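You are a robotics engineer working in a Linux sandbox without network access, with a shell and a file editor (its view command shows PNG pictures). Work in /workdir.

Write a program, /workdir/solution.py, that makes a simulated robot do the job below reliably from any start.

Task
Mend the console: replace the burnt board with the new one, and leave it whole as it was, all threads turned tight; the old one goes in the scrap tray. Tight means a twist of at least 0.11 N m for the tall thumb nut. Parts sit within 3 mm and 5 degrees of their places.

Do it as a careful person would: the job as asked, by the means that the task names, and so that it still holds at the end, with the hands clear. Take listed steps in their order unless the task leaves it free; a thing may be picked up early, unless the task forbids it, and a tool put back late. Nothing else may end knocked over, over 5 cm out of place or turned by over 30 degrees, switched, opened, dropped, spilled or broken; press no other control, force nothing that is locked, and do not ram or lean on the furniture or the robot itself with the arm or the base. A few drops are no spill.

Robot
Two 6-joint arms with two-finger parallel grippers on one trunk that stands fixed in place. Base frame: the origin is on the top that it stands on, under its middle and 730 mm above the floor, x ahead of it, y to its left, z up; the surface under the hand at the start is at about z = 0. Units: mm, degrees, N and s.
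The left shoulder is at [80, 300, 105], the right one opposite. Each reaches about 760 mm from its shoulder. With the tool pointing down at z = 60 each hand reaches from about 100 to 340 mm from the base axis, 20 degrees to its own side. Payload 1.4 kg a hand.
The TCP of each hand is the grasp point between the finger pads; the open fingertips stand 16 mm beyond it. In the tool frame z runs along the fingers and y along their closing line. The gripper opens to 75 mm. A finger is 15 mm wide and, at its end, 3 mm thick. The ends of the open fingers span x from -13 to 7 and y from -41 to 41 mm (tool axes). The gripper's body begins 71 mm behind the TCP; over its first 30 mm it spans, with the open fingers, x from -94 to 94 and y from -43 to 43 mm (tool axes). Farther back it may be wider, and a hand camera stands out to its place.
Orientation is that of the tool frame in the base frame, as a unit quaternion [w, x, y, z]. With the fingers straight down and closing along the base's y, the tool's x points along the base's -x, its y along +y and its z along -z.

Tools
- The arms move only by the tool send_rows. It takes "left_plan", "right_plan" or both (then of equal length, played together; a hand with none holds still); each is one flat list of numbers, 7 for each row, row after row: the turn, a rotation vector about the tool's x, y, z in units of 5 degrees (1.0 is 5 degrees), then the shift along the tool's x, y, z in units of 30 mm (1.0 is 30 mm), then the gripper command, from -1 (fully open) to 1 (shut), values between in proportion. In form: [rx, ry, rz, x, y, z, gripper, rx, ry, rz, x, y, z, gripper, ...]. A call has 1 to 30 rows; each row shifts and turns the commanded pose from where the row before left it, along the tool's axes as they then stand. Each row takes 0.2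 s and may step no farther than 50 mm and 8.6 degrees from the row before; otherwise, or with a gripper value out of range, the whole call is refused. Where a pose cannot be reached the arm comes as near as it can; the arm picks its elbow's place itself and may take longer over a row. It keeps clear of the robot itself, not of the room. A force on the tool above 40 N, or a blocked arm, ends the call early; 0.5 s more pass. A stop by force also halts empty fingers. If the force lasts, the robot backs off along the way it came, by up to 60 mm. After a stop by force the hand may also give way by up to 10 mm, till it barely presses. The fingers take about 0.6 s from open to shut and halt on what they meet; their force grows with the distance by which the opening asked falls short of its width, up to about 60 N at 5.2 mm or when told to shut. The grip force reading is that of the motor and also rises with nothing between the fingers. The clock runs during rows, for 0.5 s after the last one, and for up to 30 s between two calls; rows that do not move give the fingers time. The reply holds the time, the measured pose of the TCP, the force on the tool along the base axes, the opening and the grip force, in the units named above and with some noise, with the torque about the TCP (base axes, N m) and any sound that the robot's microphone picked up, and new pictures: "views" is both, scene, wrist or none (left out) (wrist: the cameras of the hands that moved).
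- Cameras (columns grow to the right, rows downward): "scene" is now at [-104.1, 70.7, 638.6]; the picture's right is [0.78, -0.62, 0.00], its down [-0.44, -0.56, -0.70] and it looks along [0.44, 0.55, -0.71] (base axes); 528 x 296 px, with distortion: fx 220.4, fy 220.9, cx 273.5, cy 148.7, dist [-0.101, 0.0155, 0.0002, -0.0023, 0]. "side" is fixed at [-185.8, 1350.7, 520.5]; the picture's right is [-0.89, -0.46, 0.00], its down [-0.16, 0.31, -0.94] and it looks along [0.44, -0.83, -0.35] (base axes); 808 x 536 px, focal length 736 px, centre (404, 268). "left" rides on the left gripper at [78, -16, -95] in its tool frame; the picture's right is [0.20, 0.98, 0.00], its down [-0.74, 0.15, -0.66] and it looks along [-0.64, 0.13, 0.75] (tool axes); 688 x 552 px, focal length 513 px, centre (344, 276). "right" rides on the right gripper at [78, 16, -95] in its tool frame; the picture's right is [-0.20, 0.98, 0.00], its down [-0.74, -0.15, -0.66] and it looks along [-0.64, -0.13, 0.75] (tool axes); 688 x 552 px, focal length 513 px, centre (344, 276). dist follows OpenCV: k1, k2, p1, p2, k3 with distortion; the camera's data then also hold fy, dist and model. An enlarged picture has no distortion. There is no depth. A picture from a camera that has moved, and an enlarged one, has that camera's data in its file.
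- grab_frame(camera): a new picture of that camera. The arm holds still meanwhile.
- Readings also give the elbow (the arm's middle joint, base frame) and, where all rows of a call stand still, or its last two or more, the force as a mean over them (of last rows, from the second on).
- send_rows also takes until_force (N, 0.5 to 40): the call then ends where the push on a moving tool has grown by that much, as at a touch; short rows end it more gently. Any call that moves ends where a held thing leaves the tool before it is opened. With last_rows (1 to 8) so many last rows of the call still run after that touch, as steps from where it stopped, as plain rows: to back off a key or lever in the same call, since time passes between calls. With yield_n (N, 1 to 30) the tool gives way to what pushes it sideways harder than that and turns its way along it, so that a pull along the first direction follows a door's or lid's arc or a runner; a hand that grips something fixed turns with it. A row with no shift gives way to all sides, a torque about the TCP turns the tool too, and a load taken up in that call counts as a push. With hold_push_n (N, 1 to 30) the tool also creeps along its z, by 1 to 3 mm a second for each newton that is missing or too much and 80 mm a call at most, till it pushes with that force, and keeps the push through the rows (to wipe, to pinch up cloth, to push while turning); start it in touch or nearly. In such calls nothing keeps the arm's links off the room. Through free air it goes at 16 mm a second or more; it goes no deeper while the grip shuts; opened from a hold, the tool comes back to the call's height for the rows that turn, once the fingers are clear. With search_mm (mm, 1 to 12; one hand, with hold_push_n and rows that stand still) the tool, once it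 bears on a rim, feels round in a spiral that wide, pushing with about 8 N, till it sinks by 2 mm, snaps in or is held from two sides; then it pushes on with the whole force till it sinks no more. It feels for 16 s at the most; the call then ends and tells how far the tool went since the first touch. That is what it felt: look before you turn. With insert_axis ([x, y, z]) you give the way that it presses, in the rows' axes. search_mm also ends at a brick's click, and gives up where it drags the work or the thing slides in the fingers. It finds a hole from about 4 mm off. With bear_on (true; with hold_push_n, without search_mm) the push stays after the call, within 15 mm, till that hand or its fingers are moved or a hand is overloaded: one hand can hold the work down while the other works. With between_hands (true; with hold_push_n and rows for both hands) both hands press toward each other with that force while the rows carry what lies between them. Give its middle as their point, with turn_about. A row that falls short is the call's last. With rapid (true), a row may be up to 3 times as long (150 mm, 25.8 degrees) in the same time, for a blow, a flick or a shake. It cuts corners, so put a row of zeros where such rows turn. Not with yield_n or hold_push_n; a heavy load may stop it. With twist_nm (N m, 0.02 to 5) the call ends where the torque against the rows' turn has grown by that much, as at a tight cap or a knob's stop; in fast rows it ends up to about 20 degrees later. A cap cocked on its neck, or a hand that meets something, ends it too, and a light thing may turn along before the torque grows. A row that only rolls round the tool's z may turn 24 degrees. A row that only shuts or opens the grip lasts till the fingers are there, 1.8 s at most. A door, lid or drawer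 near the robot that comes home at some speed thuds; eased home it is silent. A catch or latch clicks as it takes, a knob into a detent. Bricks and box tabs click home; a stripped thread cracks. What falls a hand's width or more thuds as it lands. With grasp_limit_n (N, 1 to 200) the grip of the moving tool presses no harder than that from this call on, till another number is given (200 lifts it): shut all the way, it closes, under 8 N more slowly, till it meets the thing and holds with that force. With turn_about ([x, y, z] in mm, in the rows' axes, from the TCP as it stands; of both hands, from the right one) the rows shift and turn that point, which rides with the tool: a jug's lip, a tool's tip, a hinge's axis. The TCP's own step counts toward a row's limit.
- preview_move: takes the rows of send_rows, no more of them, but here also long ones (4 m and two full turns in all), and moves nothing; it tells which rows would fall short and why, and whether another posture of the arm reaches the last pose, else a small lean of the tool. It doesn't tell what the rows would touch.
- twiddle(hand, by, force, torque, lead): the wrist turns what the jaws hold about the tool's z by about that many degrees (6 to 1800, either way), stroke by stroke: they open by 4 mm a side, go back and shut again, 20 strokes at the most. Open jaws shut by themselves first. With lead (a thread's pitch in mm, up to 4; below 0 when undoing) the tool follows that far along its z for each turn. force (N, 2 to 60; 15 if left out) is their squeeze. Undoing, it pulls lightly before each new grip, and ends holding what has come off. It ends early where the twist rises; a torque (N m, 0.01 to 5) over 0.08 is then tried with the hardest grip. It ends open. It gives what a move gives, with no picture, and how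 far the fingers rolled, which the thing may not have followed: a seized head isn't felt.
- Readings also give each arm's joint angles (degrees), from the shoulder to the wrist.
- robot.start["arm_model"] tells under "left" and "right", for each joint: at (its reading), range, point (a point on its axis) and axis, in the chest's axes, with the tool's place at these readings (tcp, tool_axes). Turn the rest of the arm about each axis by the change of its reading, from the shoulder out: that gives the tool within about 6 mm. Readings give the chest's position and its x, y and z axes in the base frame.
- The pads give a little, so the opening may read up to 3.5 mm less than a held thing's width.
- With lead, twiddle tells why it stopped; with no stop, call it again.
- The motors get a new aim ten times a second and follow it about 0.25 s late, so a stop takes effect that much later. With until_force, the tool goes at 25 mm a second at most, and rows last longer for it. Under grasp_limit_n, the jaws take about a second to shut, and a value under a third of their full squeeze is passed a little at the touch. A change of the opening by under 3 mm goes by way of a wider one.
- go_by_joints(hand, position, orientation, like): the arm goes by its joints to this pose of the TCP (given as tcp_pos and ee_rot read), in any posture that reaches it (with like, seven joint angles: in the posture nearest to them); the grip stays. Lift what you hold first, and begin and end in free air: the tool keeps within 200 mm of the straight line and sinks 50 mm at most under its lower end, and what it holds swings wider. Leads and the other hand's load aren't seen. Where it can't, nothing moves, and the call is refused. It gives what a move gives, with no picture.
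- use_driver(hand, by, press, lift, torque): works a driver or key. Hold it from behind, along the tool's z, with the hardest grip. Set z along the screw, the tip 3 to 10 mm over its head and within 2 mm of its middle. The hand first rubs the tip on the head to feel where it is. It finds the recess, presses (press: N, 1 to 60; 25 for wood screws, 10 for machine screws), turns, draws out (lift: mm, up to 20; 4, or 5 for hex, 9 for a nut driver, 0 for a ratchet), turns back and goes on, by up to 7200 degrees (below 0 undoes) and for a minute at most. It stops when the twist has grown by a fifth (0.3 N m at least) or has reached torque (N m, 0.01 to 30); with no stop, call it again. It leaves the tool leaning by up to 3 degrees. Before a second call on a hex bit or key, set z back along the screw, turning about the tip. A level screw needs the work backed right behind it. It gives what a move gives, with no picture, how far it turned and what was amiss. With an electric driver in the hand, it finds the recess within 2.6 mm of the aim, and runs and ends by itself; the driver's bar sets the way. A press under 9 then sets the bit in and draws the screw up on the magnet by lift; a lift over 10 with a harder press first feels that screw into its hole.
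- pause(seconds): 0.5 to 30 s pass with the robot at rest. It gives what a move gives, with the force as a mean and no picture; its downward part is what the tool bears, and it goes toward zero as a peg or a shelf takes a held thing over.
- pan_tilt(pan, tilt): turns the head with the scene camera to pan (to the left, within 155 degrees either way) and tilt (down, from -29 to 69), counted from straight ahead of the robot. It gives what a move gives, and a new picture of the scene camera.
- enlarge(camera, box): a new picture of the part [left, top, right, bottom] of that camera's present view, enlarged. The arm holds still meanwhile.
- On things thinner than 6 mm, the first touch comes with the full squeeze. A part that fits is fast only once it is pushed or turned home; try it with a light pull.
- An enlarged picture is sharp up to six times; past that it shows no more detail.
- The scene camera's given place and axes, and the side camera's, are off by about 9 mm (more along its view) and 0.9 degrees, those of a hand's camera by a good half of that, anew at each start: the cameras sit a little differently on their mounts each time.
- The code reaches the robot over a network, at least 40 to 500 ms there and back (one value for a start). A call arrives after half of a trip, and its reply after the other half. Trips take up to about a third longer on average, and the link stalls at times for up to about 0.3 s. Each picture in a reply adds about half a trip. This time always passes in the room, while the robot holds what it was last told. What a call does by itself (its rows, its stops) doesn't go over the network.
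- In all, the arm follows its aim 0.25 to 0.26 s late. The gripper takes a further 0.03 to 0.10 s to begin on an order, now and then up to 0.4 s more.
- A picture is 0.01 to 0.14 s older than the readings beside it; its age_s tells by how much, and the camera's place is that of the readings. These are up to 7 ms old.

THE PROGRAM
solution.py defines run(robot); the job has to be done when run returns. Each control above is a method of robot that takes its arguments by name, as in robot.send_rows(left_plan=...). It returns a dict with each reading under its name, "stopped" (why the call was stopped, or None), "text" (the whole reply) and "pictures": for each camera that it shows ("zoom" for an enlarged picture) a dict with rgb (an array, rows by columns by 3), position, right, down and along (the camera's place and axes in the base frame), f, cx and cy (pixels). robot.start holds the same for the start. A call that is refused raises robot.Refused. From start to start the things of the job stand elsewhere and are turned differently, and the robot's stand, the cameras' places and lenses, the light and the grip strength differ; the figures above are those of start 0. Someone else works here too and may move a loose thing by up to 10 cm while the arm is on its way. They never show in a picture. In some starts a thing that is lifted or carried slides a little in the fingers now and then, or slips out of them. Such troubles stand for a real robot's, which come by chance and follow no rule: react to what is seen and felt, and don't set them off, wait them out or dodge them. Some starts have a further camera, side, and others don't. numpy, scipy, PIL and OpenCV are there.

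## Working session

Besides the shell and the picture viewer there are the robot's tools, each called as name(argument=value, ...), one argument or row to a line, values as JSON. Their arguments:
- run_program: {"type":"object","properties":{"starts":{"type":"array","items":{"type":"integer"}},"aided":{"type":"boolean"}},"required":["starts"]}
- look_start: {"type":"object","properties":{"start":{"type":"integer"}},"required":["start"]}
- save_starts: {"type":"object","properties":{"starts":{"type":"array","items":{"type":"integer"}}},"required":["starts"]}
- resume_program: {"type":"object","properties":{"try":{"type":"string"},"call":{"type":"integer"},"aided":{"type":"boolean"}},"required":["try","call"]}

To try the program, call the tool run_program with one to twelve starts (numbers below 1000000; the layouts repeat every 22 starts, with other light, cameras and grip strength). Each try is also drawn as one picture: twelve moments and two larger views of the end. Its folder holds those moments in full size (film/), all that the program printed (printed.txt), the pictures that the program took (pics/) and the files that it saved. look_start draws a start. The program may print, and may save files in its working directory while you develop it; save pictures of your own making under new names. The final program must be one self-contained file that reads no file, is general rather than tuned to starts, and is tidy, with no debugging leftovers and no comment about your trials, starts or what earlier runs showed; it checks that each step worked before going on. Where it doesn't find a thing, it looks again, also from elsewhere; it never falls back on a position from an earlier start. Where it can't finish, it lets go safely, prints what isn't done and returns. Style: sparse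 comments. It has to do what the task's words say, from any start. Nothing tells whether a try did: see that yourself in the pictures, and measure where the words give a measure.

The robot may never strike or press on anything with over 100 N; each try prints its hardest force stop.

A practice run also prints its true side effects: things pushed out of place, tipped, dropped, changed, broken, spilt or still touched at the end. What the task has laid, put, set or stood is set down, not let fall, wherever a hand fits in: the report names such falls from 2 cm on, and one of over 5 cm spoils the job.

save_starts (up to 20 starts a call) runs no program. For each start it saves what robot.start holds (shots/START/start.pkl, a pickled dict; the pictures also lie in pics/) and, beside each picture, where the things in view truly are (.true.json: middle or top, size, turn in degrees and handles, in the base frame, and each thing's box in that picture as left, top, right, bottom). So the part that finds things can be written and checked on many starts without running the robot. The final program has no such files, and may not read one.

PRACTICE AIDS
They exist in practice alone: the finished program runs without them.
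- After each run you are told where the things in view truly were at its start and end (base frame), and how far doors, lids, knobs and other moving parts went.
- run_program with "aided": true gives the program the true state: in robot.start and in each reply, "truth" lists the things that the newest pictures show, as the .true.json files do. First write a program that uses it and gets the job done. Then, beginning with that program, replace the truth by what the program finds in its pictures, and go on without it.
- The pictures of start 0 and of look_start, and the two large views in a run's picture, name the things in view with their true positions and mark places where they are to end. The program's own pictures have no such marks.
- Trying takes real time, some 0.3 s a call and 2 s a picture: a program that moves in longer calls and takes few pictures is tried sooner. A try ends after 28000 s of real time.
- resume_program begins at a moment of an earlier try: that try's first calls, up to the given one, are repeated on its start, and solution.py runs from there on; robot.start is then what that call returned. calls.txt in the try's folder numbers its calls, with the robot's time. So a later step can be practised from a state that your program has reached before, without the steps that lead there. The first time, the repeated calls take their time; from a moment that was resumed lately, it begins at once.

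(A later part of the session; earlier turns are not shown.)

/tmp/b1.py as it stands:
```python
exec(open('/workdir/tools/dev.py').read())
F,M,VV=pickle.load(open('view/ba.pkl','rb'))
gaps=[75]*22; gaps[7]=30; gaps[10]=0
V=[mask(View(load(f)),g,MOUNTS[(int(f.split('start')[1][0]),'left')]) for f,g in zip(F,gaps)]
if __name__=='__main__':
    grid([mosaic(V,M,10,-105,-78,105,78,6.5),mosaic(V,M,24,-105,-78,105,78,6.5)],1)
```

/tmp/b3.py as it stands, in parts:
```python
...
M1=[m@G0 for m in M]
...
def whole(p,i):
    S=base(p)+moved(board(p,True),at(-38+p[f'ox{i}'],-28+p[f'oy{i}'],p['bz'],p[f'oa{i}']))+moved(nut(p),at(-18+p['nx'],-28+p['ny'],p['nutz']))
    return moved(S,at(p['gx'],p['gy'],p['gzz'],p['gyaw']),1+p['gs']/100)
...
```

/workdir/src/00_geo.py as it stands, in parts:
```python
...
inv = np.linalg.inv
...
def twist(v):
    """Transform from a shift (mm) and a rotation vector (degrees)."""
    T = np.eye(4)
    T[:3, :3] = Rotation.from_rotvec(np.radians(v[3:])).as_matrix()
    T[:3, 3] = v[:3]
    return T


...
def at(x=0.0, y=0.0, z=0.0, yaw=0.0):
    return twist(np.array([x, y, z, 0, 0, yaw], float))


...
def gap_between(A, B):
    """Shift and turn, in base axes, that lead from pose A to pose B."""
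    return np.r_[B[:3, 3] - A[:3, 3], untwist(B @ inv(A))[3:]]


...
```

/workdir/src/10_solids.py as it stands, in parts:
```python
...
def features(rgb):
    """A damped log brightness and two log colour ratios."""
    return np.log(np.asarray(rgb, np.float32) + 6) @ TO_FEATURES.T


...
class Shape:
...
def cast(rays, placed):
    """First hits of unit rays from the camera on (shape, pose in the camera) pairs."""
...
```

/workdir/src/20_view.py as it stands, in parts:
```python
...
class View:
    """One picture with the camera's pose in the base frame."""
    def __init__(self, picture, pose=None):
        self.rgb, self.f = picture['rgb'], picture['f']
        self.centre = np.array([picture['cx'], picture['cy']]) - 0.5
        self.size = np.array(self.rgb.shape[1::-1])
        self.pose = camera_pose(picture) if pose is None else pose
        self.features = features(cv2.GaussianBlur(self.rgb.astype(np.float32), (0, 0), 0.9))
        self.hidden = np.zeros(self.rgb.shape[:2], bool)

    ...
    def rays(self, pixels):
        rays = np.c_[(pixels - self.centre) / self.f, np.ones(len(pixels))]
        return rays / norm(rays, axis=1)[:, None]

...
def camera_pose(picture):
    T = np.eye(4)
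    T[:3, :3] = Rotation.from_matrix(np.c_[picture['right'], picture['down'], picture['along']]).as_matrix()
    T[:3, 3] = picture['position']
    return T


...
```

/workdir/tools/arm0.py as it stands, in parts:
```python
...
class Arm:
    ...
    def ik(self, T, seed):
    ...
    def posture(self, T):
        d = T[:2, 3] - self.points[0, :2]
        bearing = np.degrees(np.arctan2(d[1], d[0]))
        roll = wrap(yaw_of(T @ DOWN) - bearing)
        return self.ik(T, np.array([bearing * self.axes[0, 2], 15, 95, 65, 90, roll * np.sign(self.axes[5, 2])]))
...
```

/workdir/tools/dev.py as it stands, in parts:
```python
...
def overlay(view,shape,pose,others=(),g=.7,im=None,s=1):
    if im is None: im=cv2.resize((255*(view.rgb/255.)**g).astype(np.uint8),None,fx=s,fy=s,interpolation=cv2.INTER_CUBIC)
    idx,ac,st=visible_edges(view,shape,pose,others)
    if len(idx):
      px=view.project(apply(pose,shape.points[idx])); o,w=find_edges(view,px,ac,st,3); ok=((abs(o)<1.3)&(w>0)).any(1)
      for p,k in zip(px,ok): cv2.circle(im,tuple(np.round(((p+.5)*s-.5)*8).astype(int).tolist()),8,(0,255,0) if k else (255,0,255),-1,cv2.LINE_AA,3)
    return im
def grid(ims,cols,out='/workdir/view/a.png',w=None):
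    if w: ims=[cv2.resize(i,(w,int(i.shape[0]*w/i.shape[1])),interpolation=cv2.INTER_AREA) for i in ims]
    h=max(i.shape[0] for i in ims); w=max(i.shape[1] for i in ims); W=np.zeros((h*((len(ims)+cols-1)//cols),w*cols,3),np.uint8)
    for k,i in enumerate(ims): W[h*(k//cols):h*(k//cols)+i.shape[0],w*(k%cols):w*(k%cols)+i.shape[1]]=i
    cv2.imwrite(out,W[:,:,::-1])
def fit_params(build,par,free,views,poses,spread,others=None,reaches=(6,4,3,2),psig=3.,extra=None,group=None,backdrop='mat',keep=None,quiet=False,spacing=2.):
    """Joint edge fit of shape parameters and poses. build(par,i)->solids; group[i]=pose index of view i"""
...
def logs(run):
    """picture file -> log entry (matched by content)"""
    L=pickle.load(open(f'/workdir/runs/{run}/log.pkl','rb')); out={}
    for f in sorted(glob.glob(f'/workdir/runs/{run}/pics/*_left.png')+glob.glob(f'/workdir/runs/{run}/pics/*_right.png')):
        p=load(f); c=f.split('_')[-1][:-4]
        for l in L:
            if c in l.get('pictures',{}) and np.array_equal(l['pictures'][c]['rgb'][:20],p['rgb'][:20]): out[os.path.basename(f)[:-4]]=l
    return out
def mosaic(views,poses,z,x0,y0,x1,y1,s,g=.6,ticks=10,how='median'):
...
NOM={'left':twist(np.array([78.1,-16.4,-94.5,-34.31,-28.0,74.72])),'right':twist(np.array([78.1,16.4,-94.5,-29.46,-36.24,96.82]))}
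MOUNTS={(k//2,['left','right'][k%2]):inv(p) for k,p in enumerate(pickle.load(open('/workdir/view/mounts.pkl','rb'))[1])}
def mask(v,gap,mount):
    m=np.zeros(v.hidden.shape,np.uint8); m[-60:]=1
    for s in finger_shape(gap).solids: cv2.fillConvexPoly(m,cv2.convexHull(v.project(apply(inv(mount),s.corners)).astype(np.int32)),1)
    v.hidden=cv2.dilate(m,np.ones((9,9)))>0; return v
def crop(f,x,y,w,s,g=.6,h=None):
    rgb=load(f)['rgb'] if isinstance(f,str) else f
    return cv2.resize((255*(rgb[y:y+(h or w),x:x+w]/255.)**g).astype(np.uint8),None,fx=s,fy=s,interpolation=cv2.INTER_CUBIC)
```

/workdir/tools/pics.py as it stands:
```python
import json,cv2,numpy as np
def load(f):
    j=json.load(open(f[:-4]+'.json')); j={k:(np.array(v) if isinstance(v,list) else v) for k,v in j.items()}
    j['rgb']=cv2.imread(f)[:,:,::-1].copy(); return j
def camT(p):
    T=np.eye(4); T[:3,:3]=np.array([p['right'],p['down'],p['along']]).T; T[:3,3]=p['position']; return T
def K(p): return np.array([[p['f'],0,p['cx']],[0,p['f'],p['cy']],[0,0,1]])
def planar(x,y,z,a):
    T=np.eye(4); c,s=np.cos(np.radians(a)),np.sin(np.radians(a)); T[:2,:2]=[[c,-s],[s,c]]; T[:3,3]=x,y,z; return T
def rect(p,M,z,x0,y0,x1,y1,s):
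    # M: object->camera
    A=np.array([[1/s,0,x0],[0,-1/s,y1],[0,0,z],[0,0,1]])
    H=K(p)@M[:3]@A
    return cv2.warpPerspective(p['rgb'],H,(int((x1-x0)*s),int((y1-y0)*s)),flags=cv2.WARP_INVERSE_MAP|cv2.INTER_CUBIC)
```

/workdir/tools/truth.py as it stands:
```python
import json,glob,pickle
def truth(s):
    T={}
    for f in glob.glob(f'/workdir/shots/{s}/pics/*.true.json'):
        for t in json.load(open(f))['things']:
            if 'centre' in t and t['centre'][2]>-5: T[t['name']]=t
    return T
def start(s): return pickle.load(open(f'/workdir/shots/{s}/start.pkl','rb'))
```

View /workdir/view/a.png

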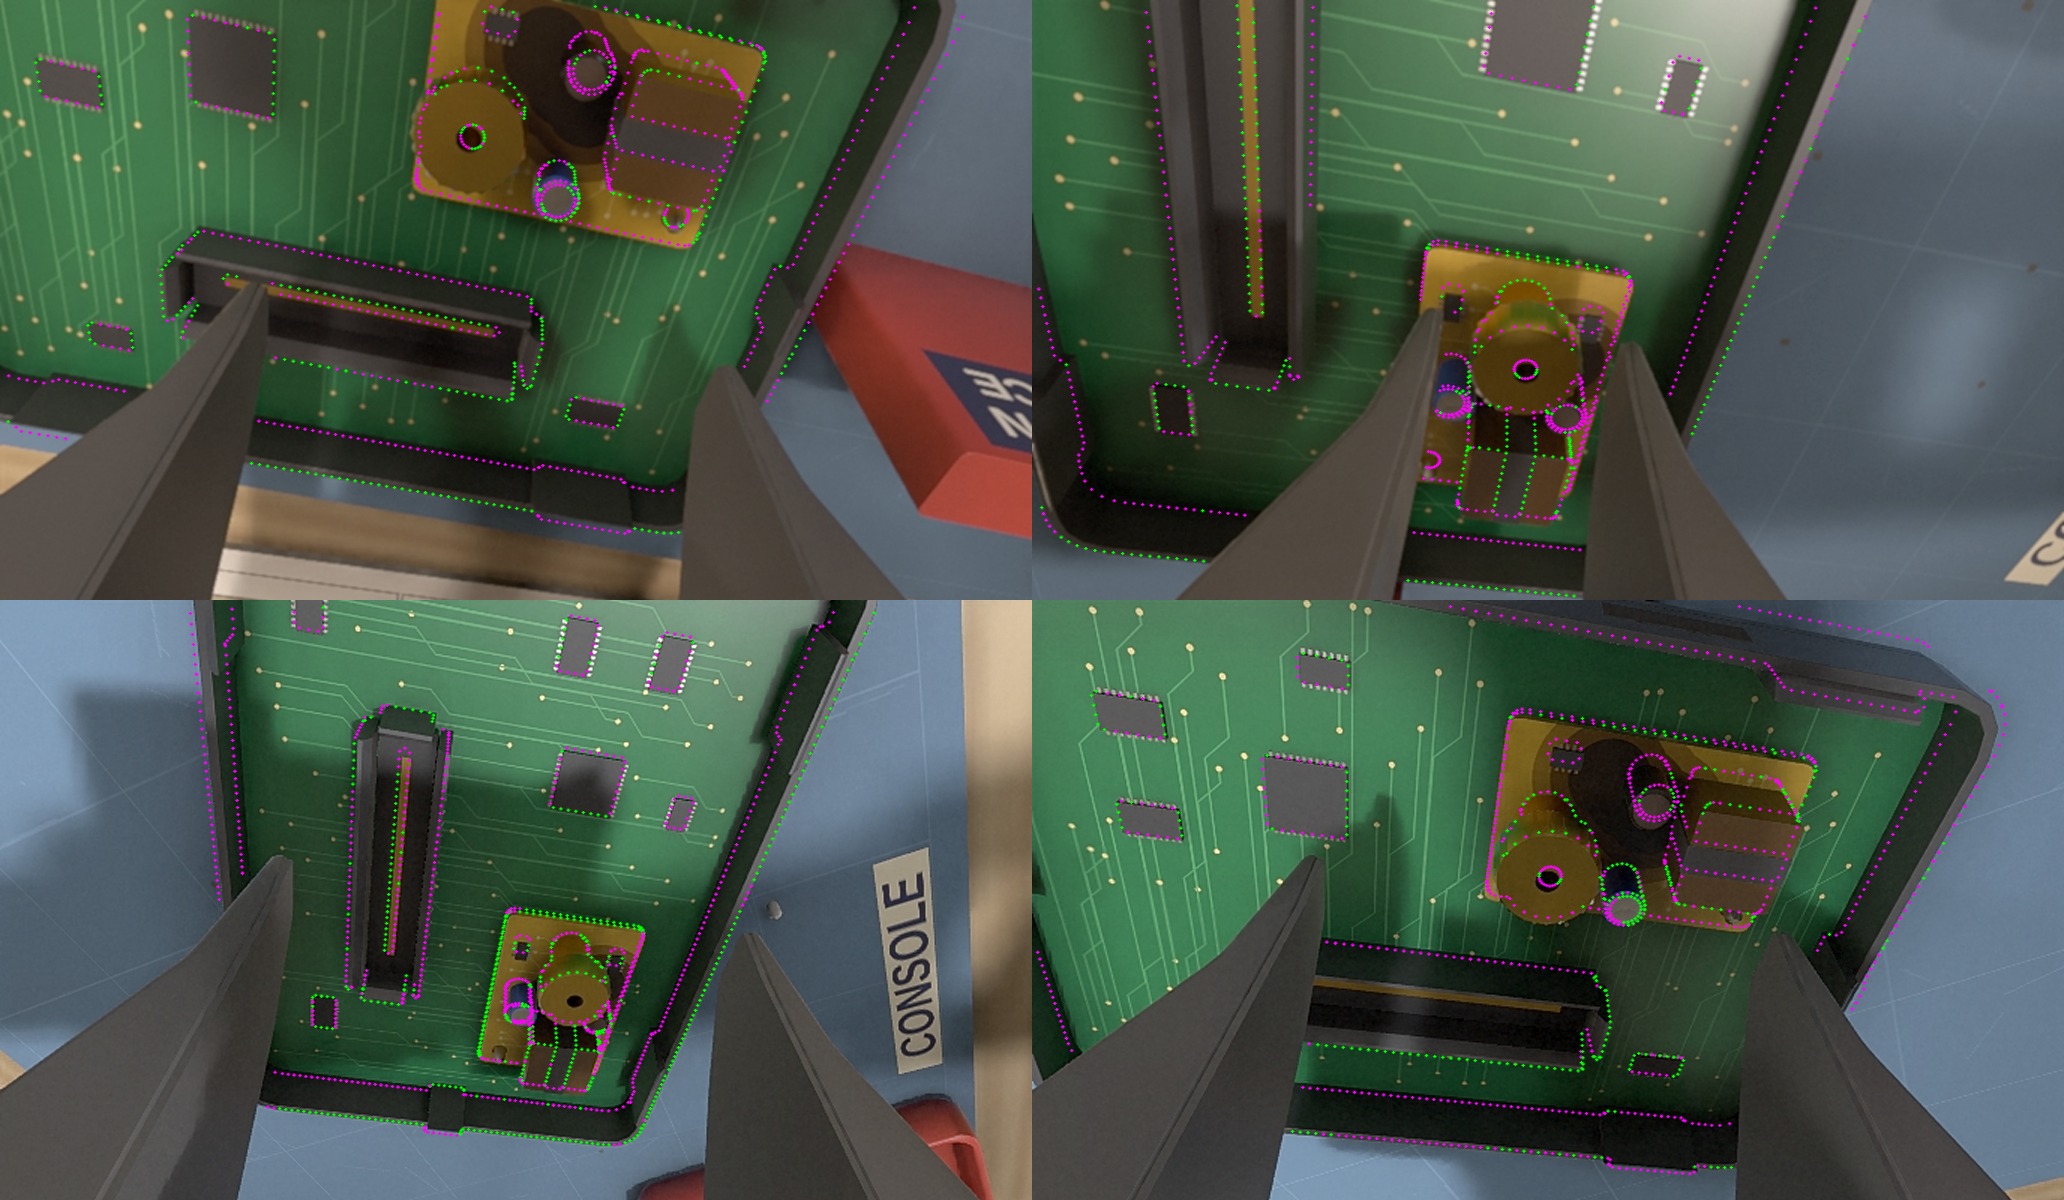

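```bash
cd /workdir; export OMP_NUM_THREADS=1; cat >> tools/dev.py <<'E'
def colours(views,shapes,poses,acc=None):
    acc={} if acc is None else acc
    for v,S,P in zip(views,shapes,poses):
        px=np.stack(np.meshgrid(np.arange(0,v.size[0],3),np.arange(0,v.size[1],3)),-1); d,n,c,it,ow=cast(v.rays(px.reshape(-1,2)),[(S,P)])
        up=n@P[:3,2]; lab=np.where(it<0,-1,c*2+(up<.7)).reshape(px.shape[:2]).astype(np.float32)
        ok=(cv2.erode(lab,np.ones((3,3)))==cv2.dilate(lab,np.ones((3,3))))&(lab>=0)&~v.hidden[::3,::3]
        for l in np.unique(lab[ok]).astype(int): acc.setdefault(NAMES[l//2]+['','|side'][l%2],[]).append(v.rgb[::3,::3][ok&(lab==l)])
    return acc
def report(acc):
    for k,a in sorted(acc.items()):
        a=np.concatenate(a); f=features(a); print(f'{k:14s}',len(a),np.median(a,0),'f',np.median(f,0),'10%',np.percentile(f,10,0),'90%',np.percentile(f,90,0))
E
cat > /tmp/b4.py <<'E'
exec(open('/tmp/b3.py').read().split('if 1:')[0])
fixed='bx by a b nx ny bz h h1x h1y h1r h2x h2y h2r kx2 ky2 cx2 cy2'.split()
free=[k for k in par if k not in fixed]
par,_=fit_params(whole,par,free,V,M1,[.001]*6,extra=ex,reaches=(6,5,4,3,2),psig=1.5)
pickle.dump(par,open('/tmp/b4.pkl','wb'))
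S=[Shape(whole(par,e)) for e in ex]
grid([overlay(V[i],S[i],M1[i],s=1.5)[:600] for i in (0,7,13,20)],2)
report(colours(V[:11],S[:11],M1[:11])); report(colours(V[11:],S[11:],M1[11:]))
E
time python3 /tmp/b4.py
```

```text
pz=8.54(0.04), w=3.21(0.03), r=11.65(0.09), rz=23.14(0.05), t0=49.85(0.08), t1=75.63(0.10), ty=62.34(0.03), tx=89.32(0.07), tw=5.93(0.07), sx=37.87(0.04), sy0=10.64(0.03), sy1=10.76(0.02), sz=21.78(0.06), ex0=41.13(0.10), ex1=41.62(0.04), ey=5.95(0.04), gz=11.86(0.06), ga=31.46(0.10), gb=1.48(0.01), gx=0.20(0.01), gy=-0.39(0.01), gzz=2.53(0.04), gyaw=0.07(0.01), gs=-1.29(0.03), c00=-68.70(0.06), c01=-54.92(0.06), c02=39.09(0.05), c03=48.44(0.05), c10=54.95(0.07), c11=64.79(0.10), c12=43.59(0.08), c13=51.81(0.08), c20=21.96(0.04), c21=37.83(0.05), c22=-31.20(0.05), c23=-12.89(0.05), c30=55.88(0.06), c31=67.79(0.07), c32=-16.77(0.06), c33=-7.42(0.06), c40=55.87(0.07), c41=67.77(0.08), c42=-38.70(0.06), c43=-29.31(0.07), c50=21.52(0.07), c51=30.41(0.08), c52=-50.36(0.11), c53=-44.20(0.08), br=1.09(0.07), tx0=-26.00(0.06), tx1=-5.86(0.04), ty0=-14.71(0.04), ty1=5.96(0.04), tz=15.61(0.06), dx0=-26.51(0.08), dx1=-5.66(0.15), dy0=-7.45(0.04), dy1=-1.44(0.03), cx1=1.77(0.03), cy1=10.59(0.03), cr=4.39(0.02), cz=12.21(0.06), cq=3.37(0.02), kx1=17.57(0.07), ky1=13.62(0.07), ka=2.65(0.06), kb=2.71(0.05), nr=9.35(0.02), nz=12.45(0.18), ns=5.90(0.04), nh=1.69(0.02), ox0=0.28(0.03), oy0=0.50(0.02), oa0=0.00(0.05), ox4=0.24(0.02), oy4=0.45(0.02), oa4=-0.19(0.05), nutz=15.46(0.06)
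share [0.64 0.58 0.6  0.8  0.53 0.56 0.6  0.6  0.48 0.69 0.64 0.8  0.81 0.73 0.66 0.69 0.78 0.71 0.74 0.69 0.66 0.61]
amber          9368 [82. 58. 16.] f [1.76 0.99 0.29] 10% [ 1.41  0.38 -0.01] 90% [2.08 1.22 0.39]
amber|side     508 [57.  39.5  3. ] f [1.54 1.31 0.46] 10% [1.31 0.98 0.2 ] 90% [1.67 1.67 0.67]
blue|side      129 [16. 19. 25.] f [ 1.49 -0.18 -0.14] 10% [ 1.24 -0.47 -0.21] 90% [1.73 0.48 0.04]
brown          2033 [78. 55. 41.] f [ 1.86  0.47 -0.01] 10% [ 1.55  0.34 -0.02] 90% [2.01 0.81 0.09]
brown|side     292 [25. 11.  2.] f [1.26 0.95 0.09] 10% [ 1.08  0.67 -0.04] 90% [1.51 1.18 0.35]
dark           10103 [39. 34. 31.] f [ 1.66  0.14 -0.01] 10% [ 1.23  0.1  -0.03] 90% [1.94 0.27 0.01]
dark|side      17171 [12. 14.  9.] f [1.29 0.14 0.11] 10% [ 1.08  0.06 -0.02] 90% [1.54 0.22 0.26]
green          84403 [28. 57. 30.] f [ 1.69 -0.02  0.47] 10% [ 1.39 -0.13  0.24] 90% [1.96 0.14 0.6 ]
grey           344 [68.  50.5 40.5] f [ 1.82  0.35 -0.02] 10% [ 1.63  0.14 -0.04] 90% [2.28 0.41 0.01]
mat            25 [69. 52. 23.] f [1.77 0.67 0.17] 10% [1.62 0.35 0.06] 90% [1.88 0.92 0.29]
amber          6750 [69. 51. 15.] f [1.7  0.89 0.29] 10% [ 1.16  0.23 -0.01] 90% [2.05 1.14 0.4 ]
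amber|side     325 [45. 35.  3.] f [1.47 1.06 0.51] 10% [1.12 0.74 0.04] 90% [1.72 1.6  0.76]
blue|side      95 [23. 20. 21.] f [ 1.49 -0.22 -0.13] 10% [ 1.01 -0.46 -0.21] 90% [ 1.72  0.13 -0.06]
brown          1274 [48. 32. 18.] f [1.62 0.57 0.05] 10% [ 1.5   0.28 -0.02] 90% [1.98 0.7  0.1 ]
brown|side     273 [21. 12.  3.] f [1.26 0.81 0.12] 10% [1.1  0.63 0.01] 90% [1.39 1.04 0.36]
dark           8095 [32. 31. 31.] f [ 1.63  0.03 -0.01] 10% [ 1.17 -0.   -0.03] 90% [1.89 0.13 0.02]
dark|side      16798 [ 9. 13.  9.] f [ 1.24 -0.    0.16] 10% [ 1.   -0.11 -0.  ] 90% [1.49 0.08 0.37]
green          78813 [26. 61. 36.] f [ 1.72 -0.14  0.48] 10% [ 1.32 -0.26  0.24] 90% [1.97 0.03 0.61]
grey           208 [48. 37. 30.] f [ 1.7   0.26 -0.  ] 10% [ 1.57  0.07 -0.04] 90% [2.01 0.31 0.03]
mat            18 [52.5 43.  20. ] f [1.69 0.53 0.18] 10% [1.62 0.31 0.05] 90% [1.75 0.8  0.27]
real	0m59.060s
user	0m57.952s
sys	0m0.815s
```

View /workdir/view/a.png

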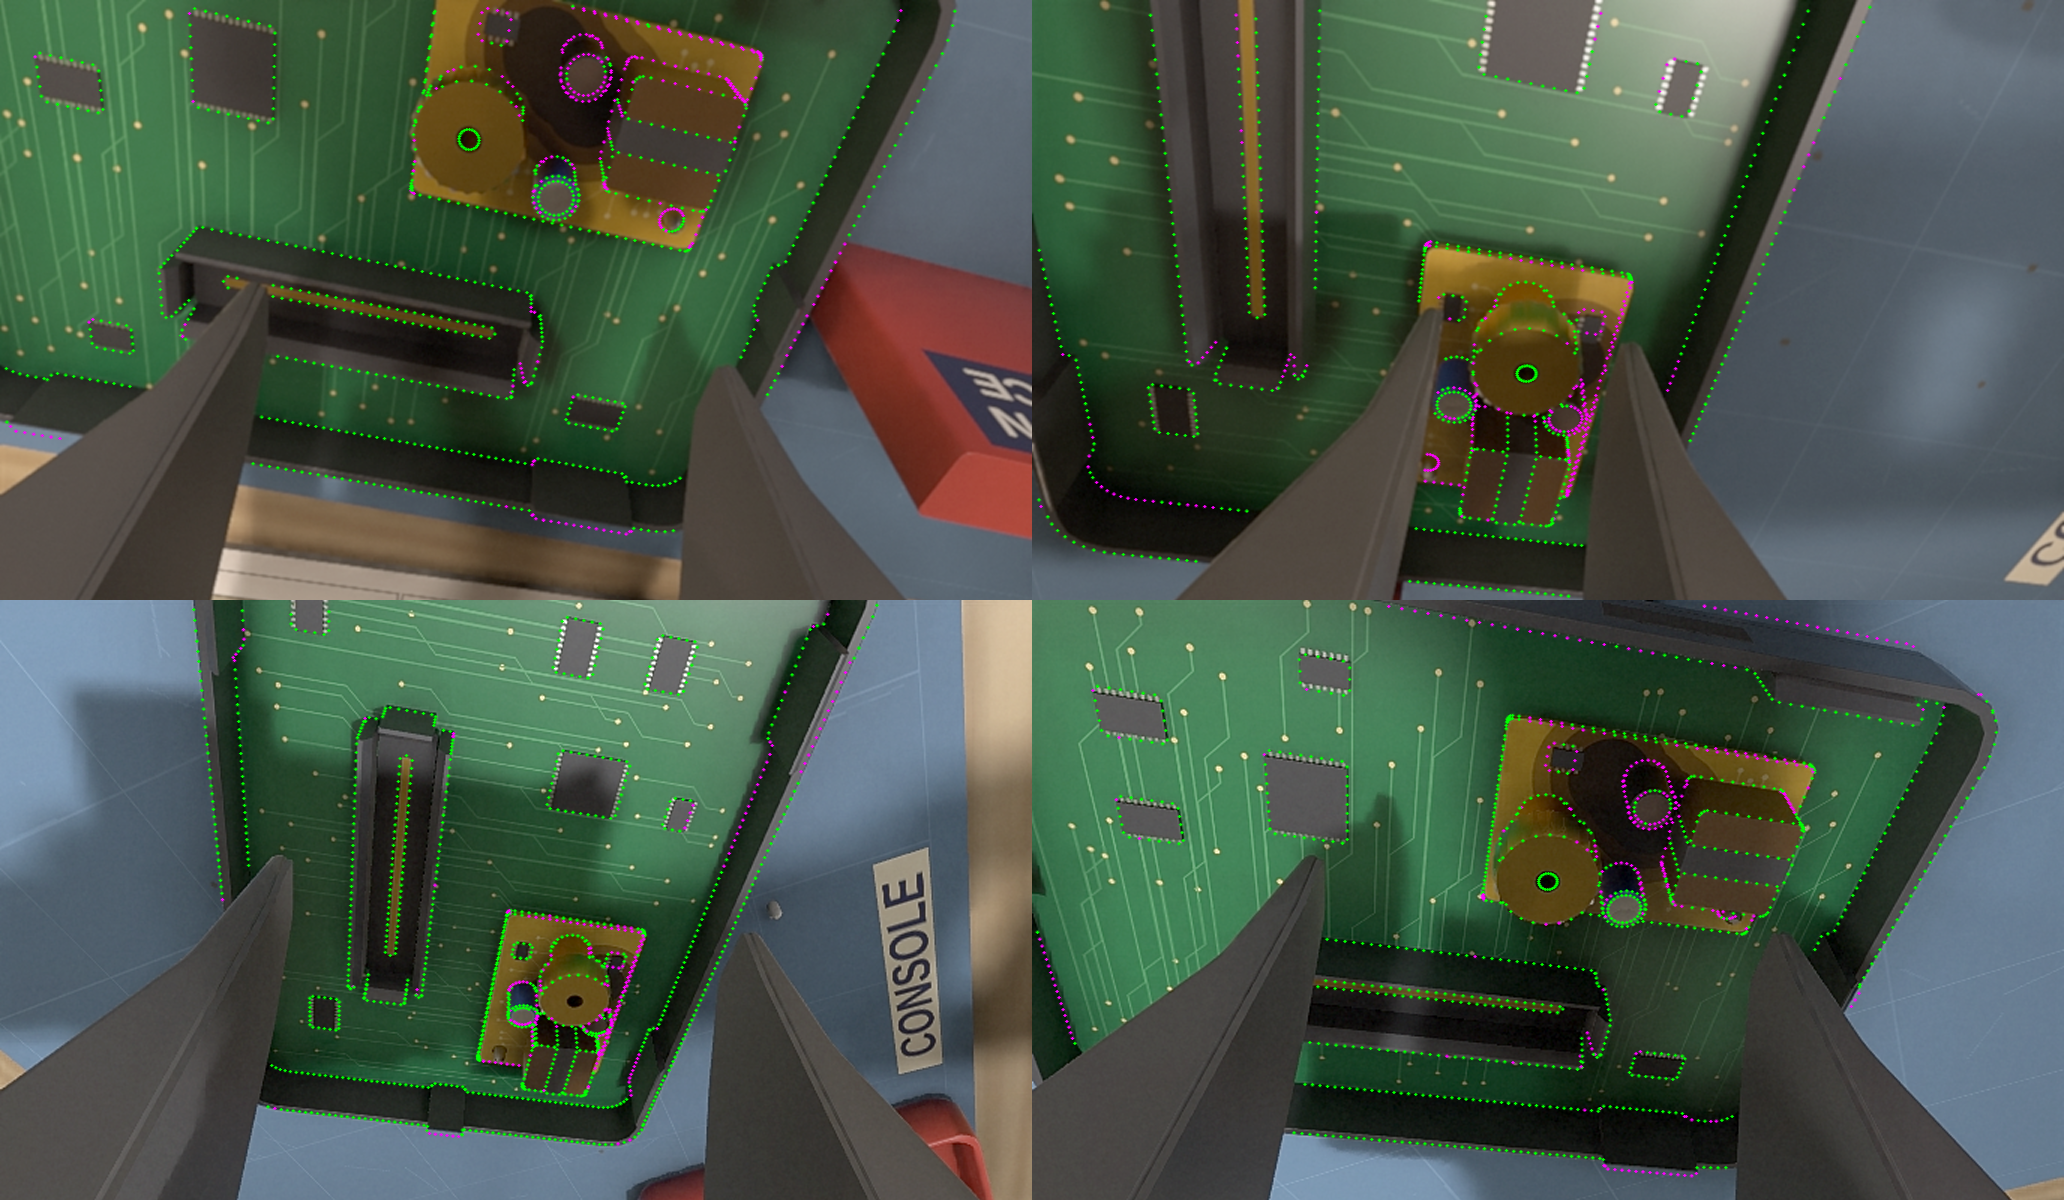

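```bash
cd /workdir; export OMP_NUM_THREADS=1; sed -i 's/self.features = features(cv2.GaussianBlur(self.rgb.astype(np.float32), (0, 0), 0.9))/self.features = cv2.GaussianBlur(features(self.rgb), (0, 0), 0.9)/' src/20_view.py; cat > /tmp/c0.py <<'E'
exec(open('/workdir/tools/dev.py').read())
from truth import start
ims=[]
for s in range(22):
    st=start(s); o=''
    for c in ['scene','left']:
        p=st['pictures'][c]; f=cv2.GaussianBlur(features(p['rgb']),(0,0),1.5).reshape(-1,3)
        m=(f[:,1]<-.15)&(abs(f[:,2]-.05)<.2)&(f[:,0]>1.5); r=(f[:,2]<-.25)&(f[:,1]>.5)
        o+=f"{c} mat {m.mean():.2f} {np.median(f[m],0)} b90 {np.percentile(f[m,0],85):.2f} red {np.median(f[r],0) if r.sum()>30 else ''}  "
    print(s,o); ims.append(st['pictures']['scene']['rgb'])
grid(ims[:20],4,w=500)
E
python3 /tmp/c0.py
```

```text
0 scene mat 0.05 [ 1.94 -0.22  0.01] b90 1.96 red [ 1.63  0.93 -0.36]  left mat 0.10 [ 2.03 -0.22  0.01] b90 2.05 red [ 1.68  0.95 -0.35]  
1 scene mat 0.05 [ 1.92 -0.33  0.05] b90 1.99 red [ 1.72  0.87 -0.35]  left mat 0.23 [ 2.   -0.3   0.04] b90 2.04 red [ 1.79  0.9  -0.34]  
2 scene mat 0.06 [ 2.03 -0.33  0.02] b90 2.12 red [ 1.87  0.78 -0.35]  left mat 0.22 [ 2.   -0.3   0.01] b90 2.06 red [ 1.78  0.84 -0.34]  
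3 scene mat 0.09 [ 2.08 -0.3   0.03] b90 2.15 red [ 1.88  0.91 -0.36]  left mat 0.31 [ 1.99 -0.31  0.04] b90 2.08 red [ 2.07  0.78 -0.32]  
4 scene mat 0.08 [ 1.95 -0.34  0.02] b90 2.01 red [ 1.65  0.82 -0.34]  left mat 0.39 [ 1.99 -0.32  0.02] b90 2.09 red [ 1.64  0.75 -0.33]  
5 scene mat 0.10 [ 1.98 -0.35 -0.  ] b90 2.01 red [ 1.69  0.92 -0.4 ]  left mat 0.22 [ 2.01 -0.33  0.  ] b90 2.08 red [ 1.99  0.76 -0.37]  
6 scene mat 0.08 [ 2.   -0.32  0.01] b90 2.02 red [ 1.76  0.78 -0.33]  left mat 0.43 [ 1.99 -0.3   0.02] b90 2.05 red [ 1.72  0.69 -0.31]  
7 scene mat 0.05 [ 2.03 -0.33  0.02] b90 2.06 red [ 1.85  0.88 -0.37]  left mat 0.29 [ 2.02 -0.35  0.02] b90 2.11 red [ 1.93  0.86 -0.37]  
8 scene mat 0.06 [ 2.02 -0.26  0.02] b90 2.08 red [ 1.56  0.96 -0.33]  left mat 0.31 [ 2.   -0.23  0.02] b90 2.08 red [ 1.47  0.92 -0.32]  
9 scene mat 0.10 [ 2.02 -0.32  0.03] b90 2.03 red [ 1.62  0.74 -0.33]  left mat 0.12 [ 2.1  -0.31  0.03] b90 2.13 red [ 1.7   0.86 -0.33]  
10 scene mat 0.09 [ 2.04 -0.29  0.02] b90 2.07 red [ 1.79  0.95 -0.37]  left mat 0.27 [ 2.01 -0.31  0.03] b90 2.09 red [ 2.04  0.77 -0.34]  
11 scene mat 0.08 [ 1.99 -0.25  0.03] b90 2.01 red [ 1.76  1.01 -0.37]  left mat 0.14 [ 2.1  -0.21  0.02] b90 2.11 red [ 1.93  0.96 -0.35]  
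12 scene mat 0.06 [ 1.96 -0.23  0.04] b90 1.98 red [ 1.5   1.09 -0.33]  left mat 0.48 [ 1.82 -0.21  0.04] b90 1.99 red [ 1.51  0.77 -0.27]  
13 scene mat 0.07 [ 2.   -0.34  0.02] b90 2.02 red [ 1.8   0.78 -0.31]  left mat 0.11 [ 1.95 -0.28  0.02] b90 1.97 red [ 1.47  0.88 -0.31]  
14 scene mat 0.05 [ 2.02 -0.18  0.01] b90 2.05 red [ 1.79  0.98 -0.34]  left mat 0.21 [ 2.07 -0.27  0.02] b90 2.10 red [ 1.93  0.89 -0.35]  
15 scene mat 0.05 [ 2.   -0.27  0.03] b90 2.02 red [ 1.63  1.03 -0.35]  left mat 0.12 [ 1.88 -0.18  0.02] b90 2.03 red [ 1.63  0.93 -0.31]  
16 scene mat 0.12 [ 2.07 -0.34  0.01] b90 2.12 red [ 1.67  0.82 -0.36]  left mat 0.26 [ 1.88 -0.29  0.01] b90 1.98 red [ 1.94  0.81 -0.36]  
17 scene mat 0.08 [ 2.02 -0.3   0.01] b90 2.03 red [ 1.76  0.77 -0.33]  left mat 0.27 [ 2.   -0.32  0.01] b90 2.04 red [ 1.96  0.84 -0.37]  
18 scene mat 0.06 [ 2.07 -0.21  0.02] b90 2.12 red [ 1.9   0.86 -0.26]  left mat 0.32 [ 2.08 -0.27  0.03] b90 2.14 red [ 1.75  0.96 -0.34]  
19 scene mat 0.06 [ 1.94 -0.26  0.05] b90 2.04 red [ 1.72  0.92 -0.33]  left mat 0.19 [ 1.99 -0.23  0.04] b90 2.01 red [ 1.82  0.92 -0.32]  
20 scene mat 0.09 [ 2.02 -0.28  0.04] b90 2.04 red [ 1.86  0.98 -0.36]  left mat 0.20 [ 2.05 -0.24  0.04] b90 2.15 red [ 2.02  0.9  -0.33]  
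21 scene mat 0.09 [ 2.11 -0.22  0.03] b90 2.12 red [ 1.8   1.   -0.35]  left mat 0.12 [ 2.04 -0.18  0.02] b90 2.11 red [ 1.8   0.93 -0.32]  
```

View /workdir/view/a.png

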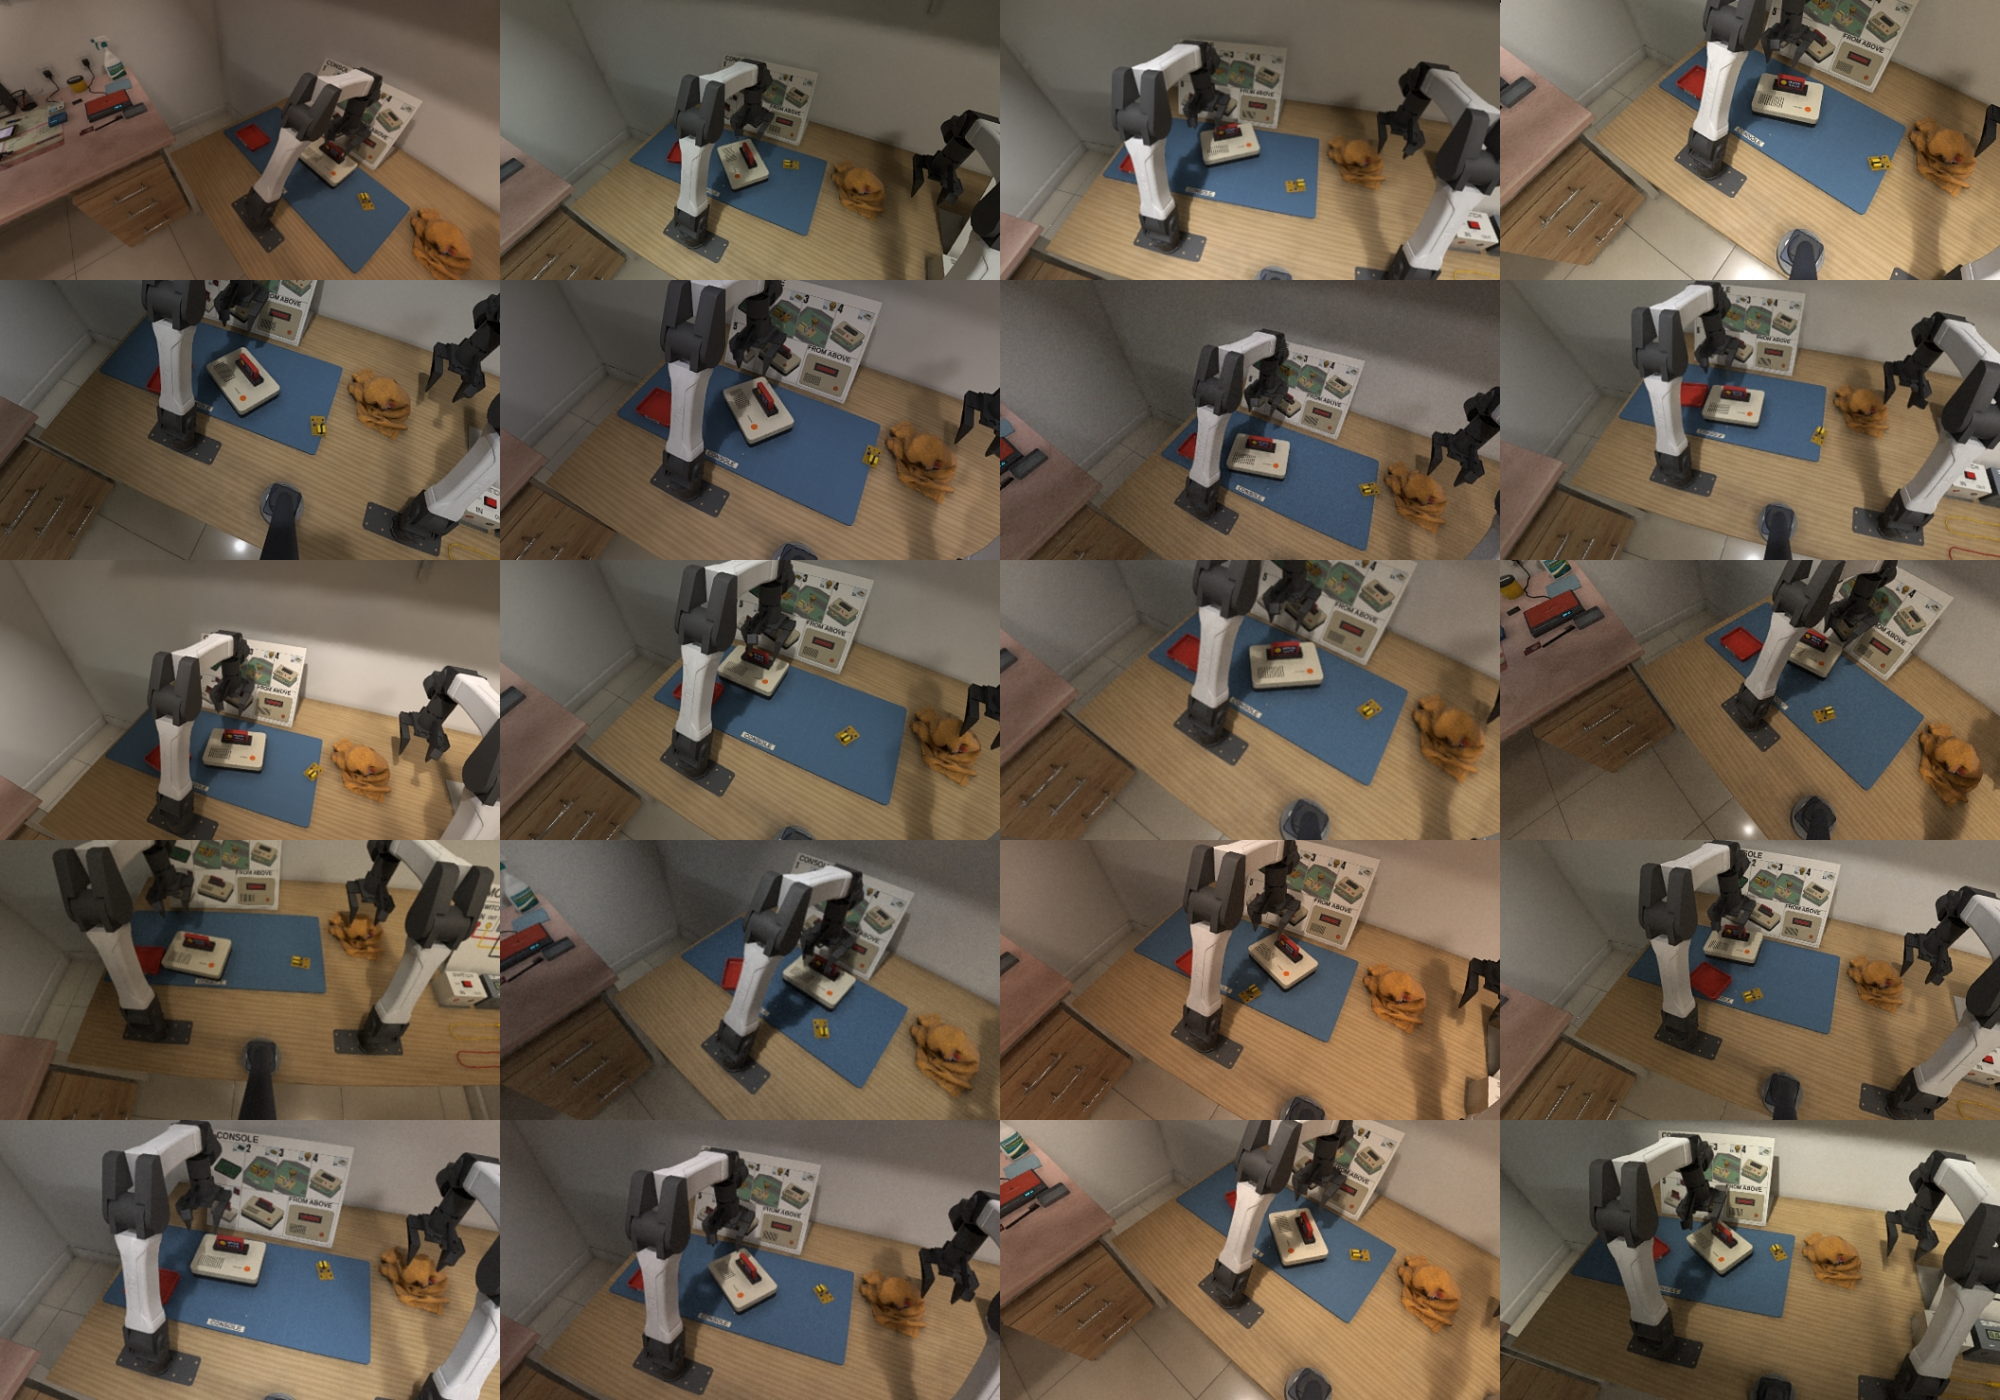

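```bash
cd /workdir; export OMP_NUM_THREADS=1; cat > /tmp/e0.py <<'E'
exec(open('/tmp/b3.py').read().split('if 1:')[0])
from truth import truth,start
p=pickle.load(open('/tmp/b4.pkl','rb'))
G=at(p['gx'],p['gy'],p['gzz'],p['gyaw']); M2=[m@G for m in M1]
for m in M2: m[:3,3]/=1+p['gs']/100
pickle.dump((F,gaps,M2),open('view/basegt.pkl','wb'))
exec(open('tools/arm0.py').read())
class R: pass
out=[]
for f,m in zip(F,M2):
    s=int(f.split('start')[1][0]); r=R(); r.start=start(s); a=Arm(r,'left'); t=truth(s)['console base']
    O=at(*t['centre'][:2],6,t['yaw']); true=O@inv(m)@inv(MOUNTS[(s,'left')])
    read=camera_pose(load(f))@inv(NOM['left']); q=a.posture(read); qt=a.ik(true,q)
    print(f[5:8],f[-12:-9],q.round(0),'d',qt-q,'cart',gap_between(read,true)); out.append((s,q,qt-q))
print(truth(0)['console base'],truth(4)['console base'])
E
python3 /tmp/e0.py
```

```text
006 059 [-7. 26. 83. 71. 90. -7.] d [-0.2  3.4 -4.7  4.5 -2.  -1.4] cart [ 1.6 -3.2  1.2 -2.4  2.9 -1.2]
006 061 [-6. 15. 94. 72. 90. -6.] d [-0.6  3.3 -3.7  3.7 -1.9 -1.5] cart [ 1.4 -1.4  0.4 -2.3  3.  -0.8]
006 056 [  2.   9. 103.  67.  90. -90.] d [-0.4  3.  -3.2  3.9 -1.8 -1.6] cart [-1.  -3.  -3.  -1.7  3.7 -1.1]
006 054 [ 11.  11. 102.  67.  90. -80.] d [-1.2  2.9 -3.   3.8 -1.8 -2. ] cart [-1.3  2.1 -2.8 -1.1  3.9 -0.7]
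006 045 [-10.  19.  79.  84.  90.  75.] d [-0.2  2.5 -2.8  2.8 -1.8 -1.8] cart [-0.1 -3.9  0.3 -2.3  2.9 -1.5]
006 048 [-15.  14.  94.  71.  90.  76.] d [ 0.   3.1 -3.4  3.6 -1.7 -1.1] cart [ 0.2 -5.  -0.1 -2.5  2.8 -1.1]
006 064 [-13.  12. 103.  65.  90.  76.] d [ 0.   3.  -3.3  3.6 -1.7 -1.2] cart [-0.  -4.7  0.3 -2.4  2.9 -1.2]
006 066 [-14.  12. 106.  61.  90.  76.] d [ 0.   2.9 -3.4  3.8 -1.6 -1.1] cart [-0.2 -4.9  0.9 -2.4  2.8 -1.2]
006 050 [-25.  17.  95.  69.  90.  64.] d [ 0.5  2.9 -3.6  3.9 -1.7 -0.5] cart [ 2.4 -7.5  1.6 -2.9  2.2 -1. ]
005 041 [ 2. 24. 80. 86. 87. 28.] d [-0.8  0.6 -1.5  0.9 -1.9 -1.3] cart [ 2.5 -0.7  4.  -1.8  2.9 -0.4]
007 081 [  5.  14. 106.  61.  89. -80.] d [-0.8  2.9 -3.4  4.2 -1.9 -1.8] cart [-1.  -0.5 -1.5 -1.7  3.7 -0.9]
011 079 [ 21.   4.  95.  82.  90. -12.] d [ 0.8 -0.4  0.3 -0.7  1.  -0.5] cart [ 1.7 -0.6 -0.1  0.6 -1.1 -1.3]
011 080 [ 22.   8. 102.  71.  90. -11.] d [ 0.7 -0.4  0.3 -0.7  1.  -0.6] cart [ 1.7 -0.5  0.2  0.6 -1.1 -1.3]
011 082 [ 18.  -8. 115.  73.  90.  75.] d [ 0.3 -0.6  0.4 -0.8  1.1 -0.9] cart [ 1.3  2.  -0.3  0.7 -1.3 -1.2]
011 083 [  3.  -2. 112.  70.  90.  60.] d [ 0.3 -0.6  0.4 -0.8  0.8 -1.1] cart [ 0.7  1.3 -0.1  0.8 -1.  -1.4]
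011 085 [  0.   3. 112.  66.  90.  17.] d [ 0.4 -0.5  0.2 -0.7  0.7 -0.9] cart [ 1.8  1.2  0.3  0.7 -1.  -1.3]
011 088 [ 41.  -2. 115.  68.  90. -42.] d [ 1.2 -0.4  0.3 -0.7  1.3 -0.2] cart [ 1.  -2.1  0.3  0.5 -1.4 -1.4]
011 089 [ 25.  -8. 118.  71.  90. -93.] d [ 1.3 -0.8  0.5 -0.6  1.2 -0.1] cart [ 0.5 -2.2  1.6  0.7 -1.3 -1.4]
011 090 [ 39.  -6. 118.  68.  90. -79.] d [ 1.  -0.5  0.4 -0.6  1.2 -0.3] cart [ 0.6 -1.5  1.1  0.5 -1.3 -1.3]
011 092 [ 24. -11. 127.  64.  90. -79.] d [ 1.3 -0.7  0.4 -0.6  1.2 -0.2] cart [ 1.1 -1.8  1.4  0.7 -1.3 -1.4]
011 093 [ 15.  -2. 119.  63.  90. -17.] d [ 0.9 -0.5  0.3 -0.8  1.  -0.6] cart [ 2.1 -0.7  0.3  0.7 -1.2 -1.5]
011 095 [  3.  -6. 122.  64.  90.  50.] d [ 0.3 -0.6  0.3 -0.8  0.8 -1.1] cart [ 1.3  1.5  0.1  0.7 -1.1 -1.4]
{'name': 'console base', 'centre': [401.0, 313.0, 21.0], 'size': [190.0, 136.0, 29.0], 'yaw': -91.0, 'tilt': 0, 'foot_top_z': [6.0, 35.0]} {'name': 'console base', 'centre': [283.0, 226.0, 21.0], 'size': [190.0, 136.0, 29.0], 'yaw': -123.0, 'tilt': 0, 'foot_top_z': [6.0, 35.0]}
```

```bash
cd /workdir; export OMP_NUM_THREADS=1
cat > /tmp/s0.py <<'E'
exec(open('/workdir/tools/dev.py').read())
L=logs('011_start4'); R='runs/011_start4/pics/'
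def cam(n):
    p=load(R+n+'_left.png'); T=camera_pose(p)@inv(NOM['left']); T[:3,:3]=twist(np.array([0,0,0,.65,-1.2,-1.3]))[:3,:3]@T[:3,:3]; T[:3,3]+=[1.4,0,.3]
    v=View(p,T@MOUNTS[(4,'left')]); return mask(v,L[n+'_left']['left_finger_gap'],MOUNTS[(4,'left')])
O=at(283,226,6,-123)
if __name__=='__main__':
    V=[cam(n) for n in '002 003 005 006 008 009 011 012 055 067'.split()]; P=[inv(v.pose)@O for v in V]
    V2=[cam(n) for n in '015 016 017 019 020 022'.split()]; P2=[inv(v.pose)@at(242,-22,6,22) for v in V2]
    grid([mosaic(V,P,46,-105,-78,105,78,4.5),mosaic(V[-1:],P[-1:],58,-70,-10,70,60,6.7),mosaic(V2,P2,1.6,-40,-30,40,30,11),crop(R+'067_left.png',150,0,400,2.3,h=330)],2)
E
python3 /tmp/s0.py
```

```text
(no output)
```

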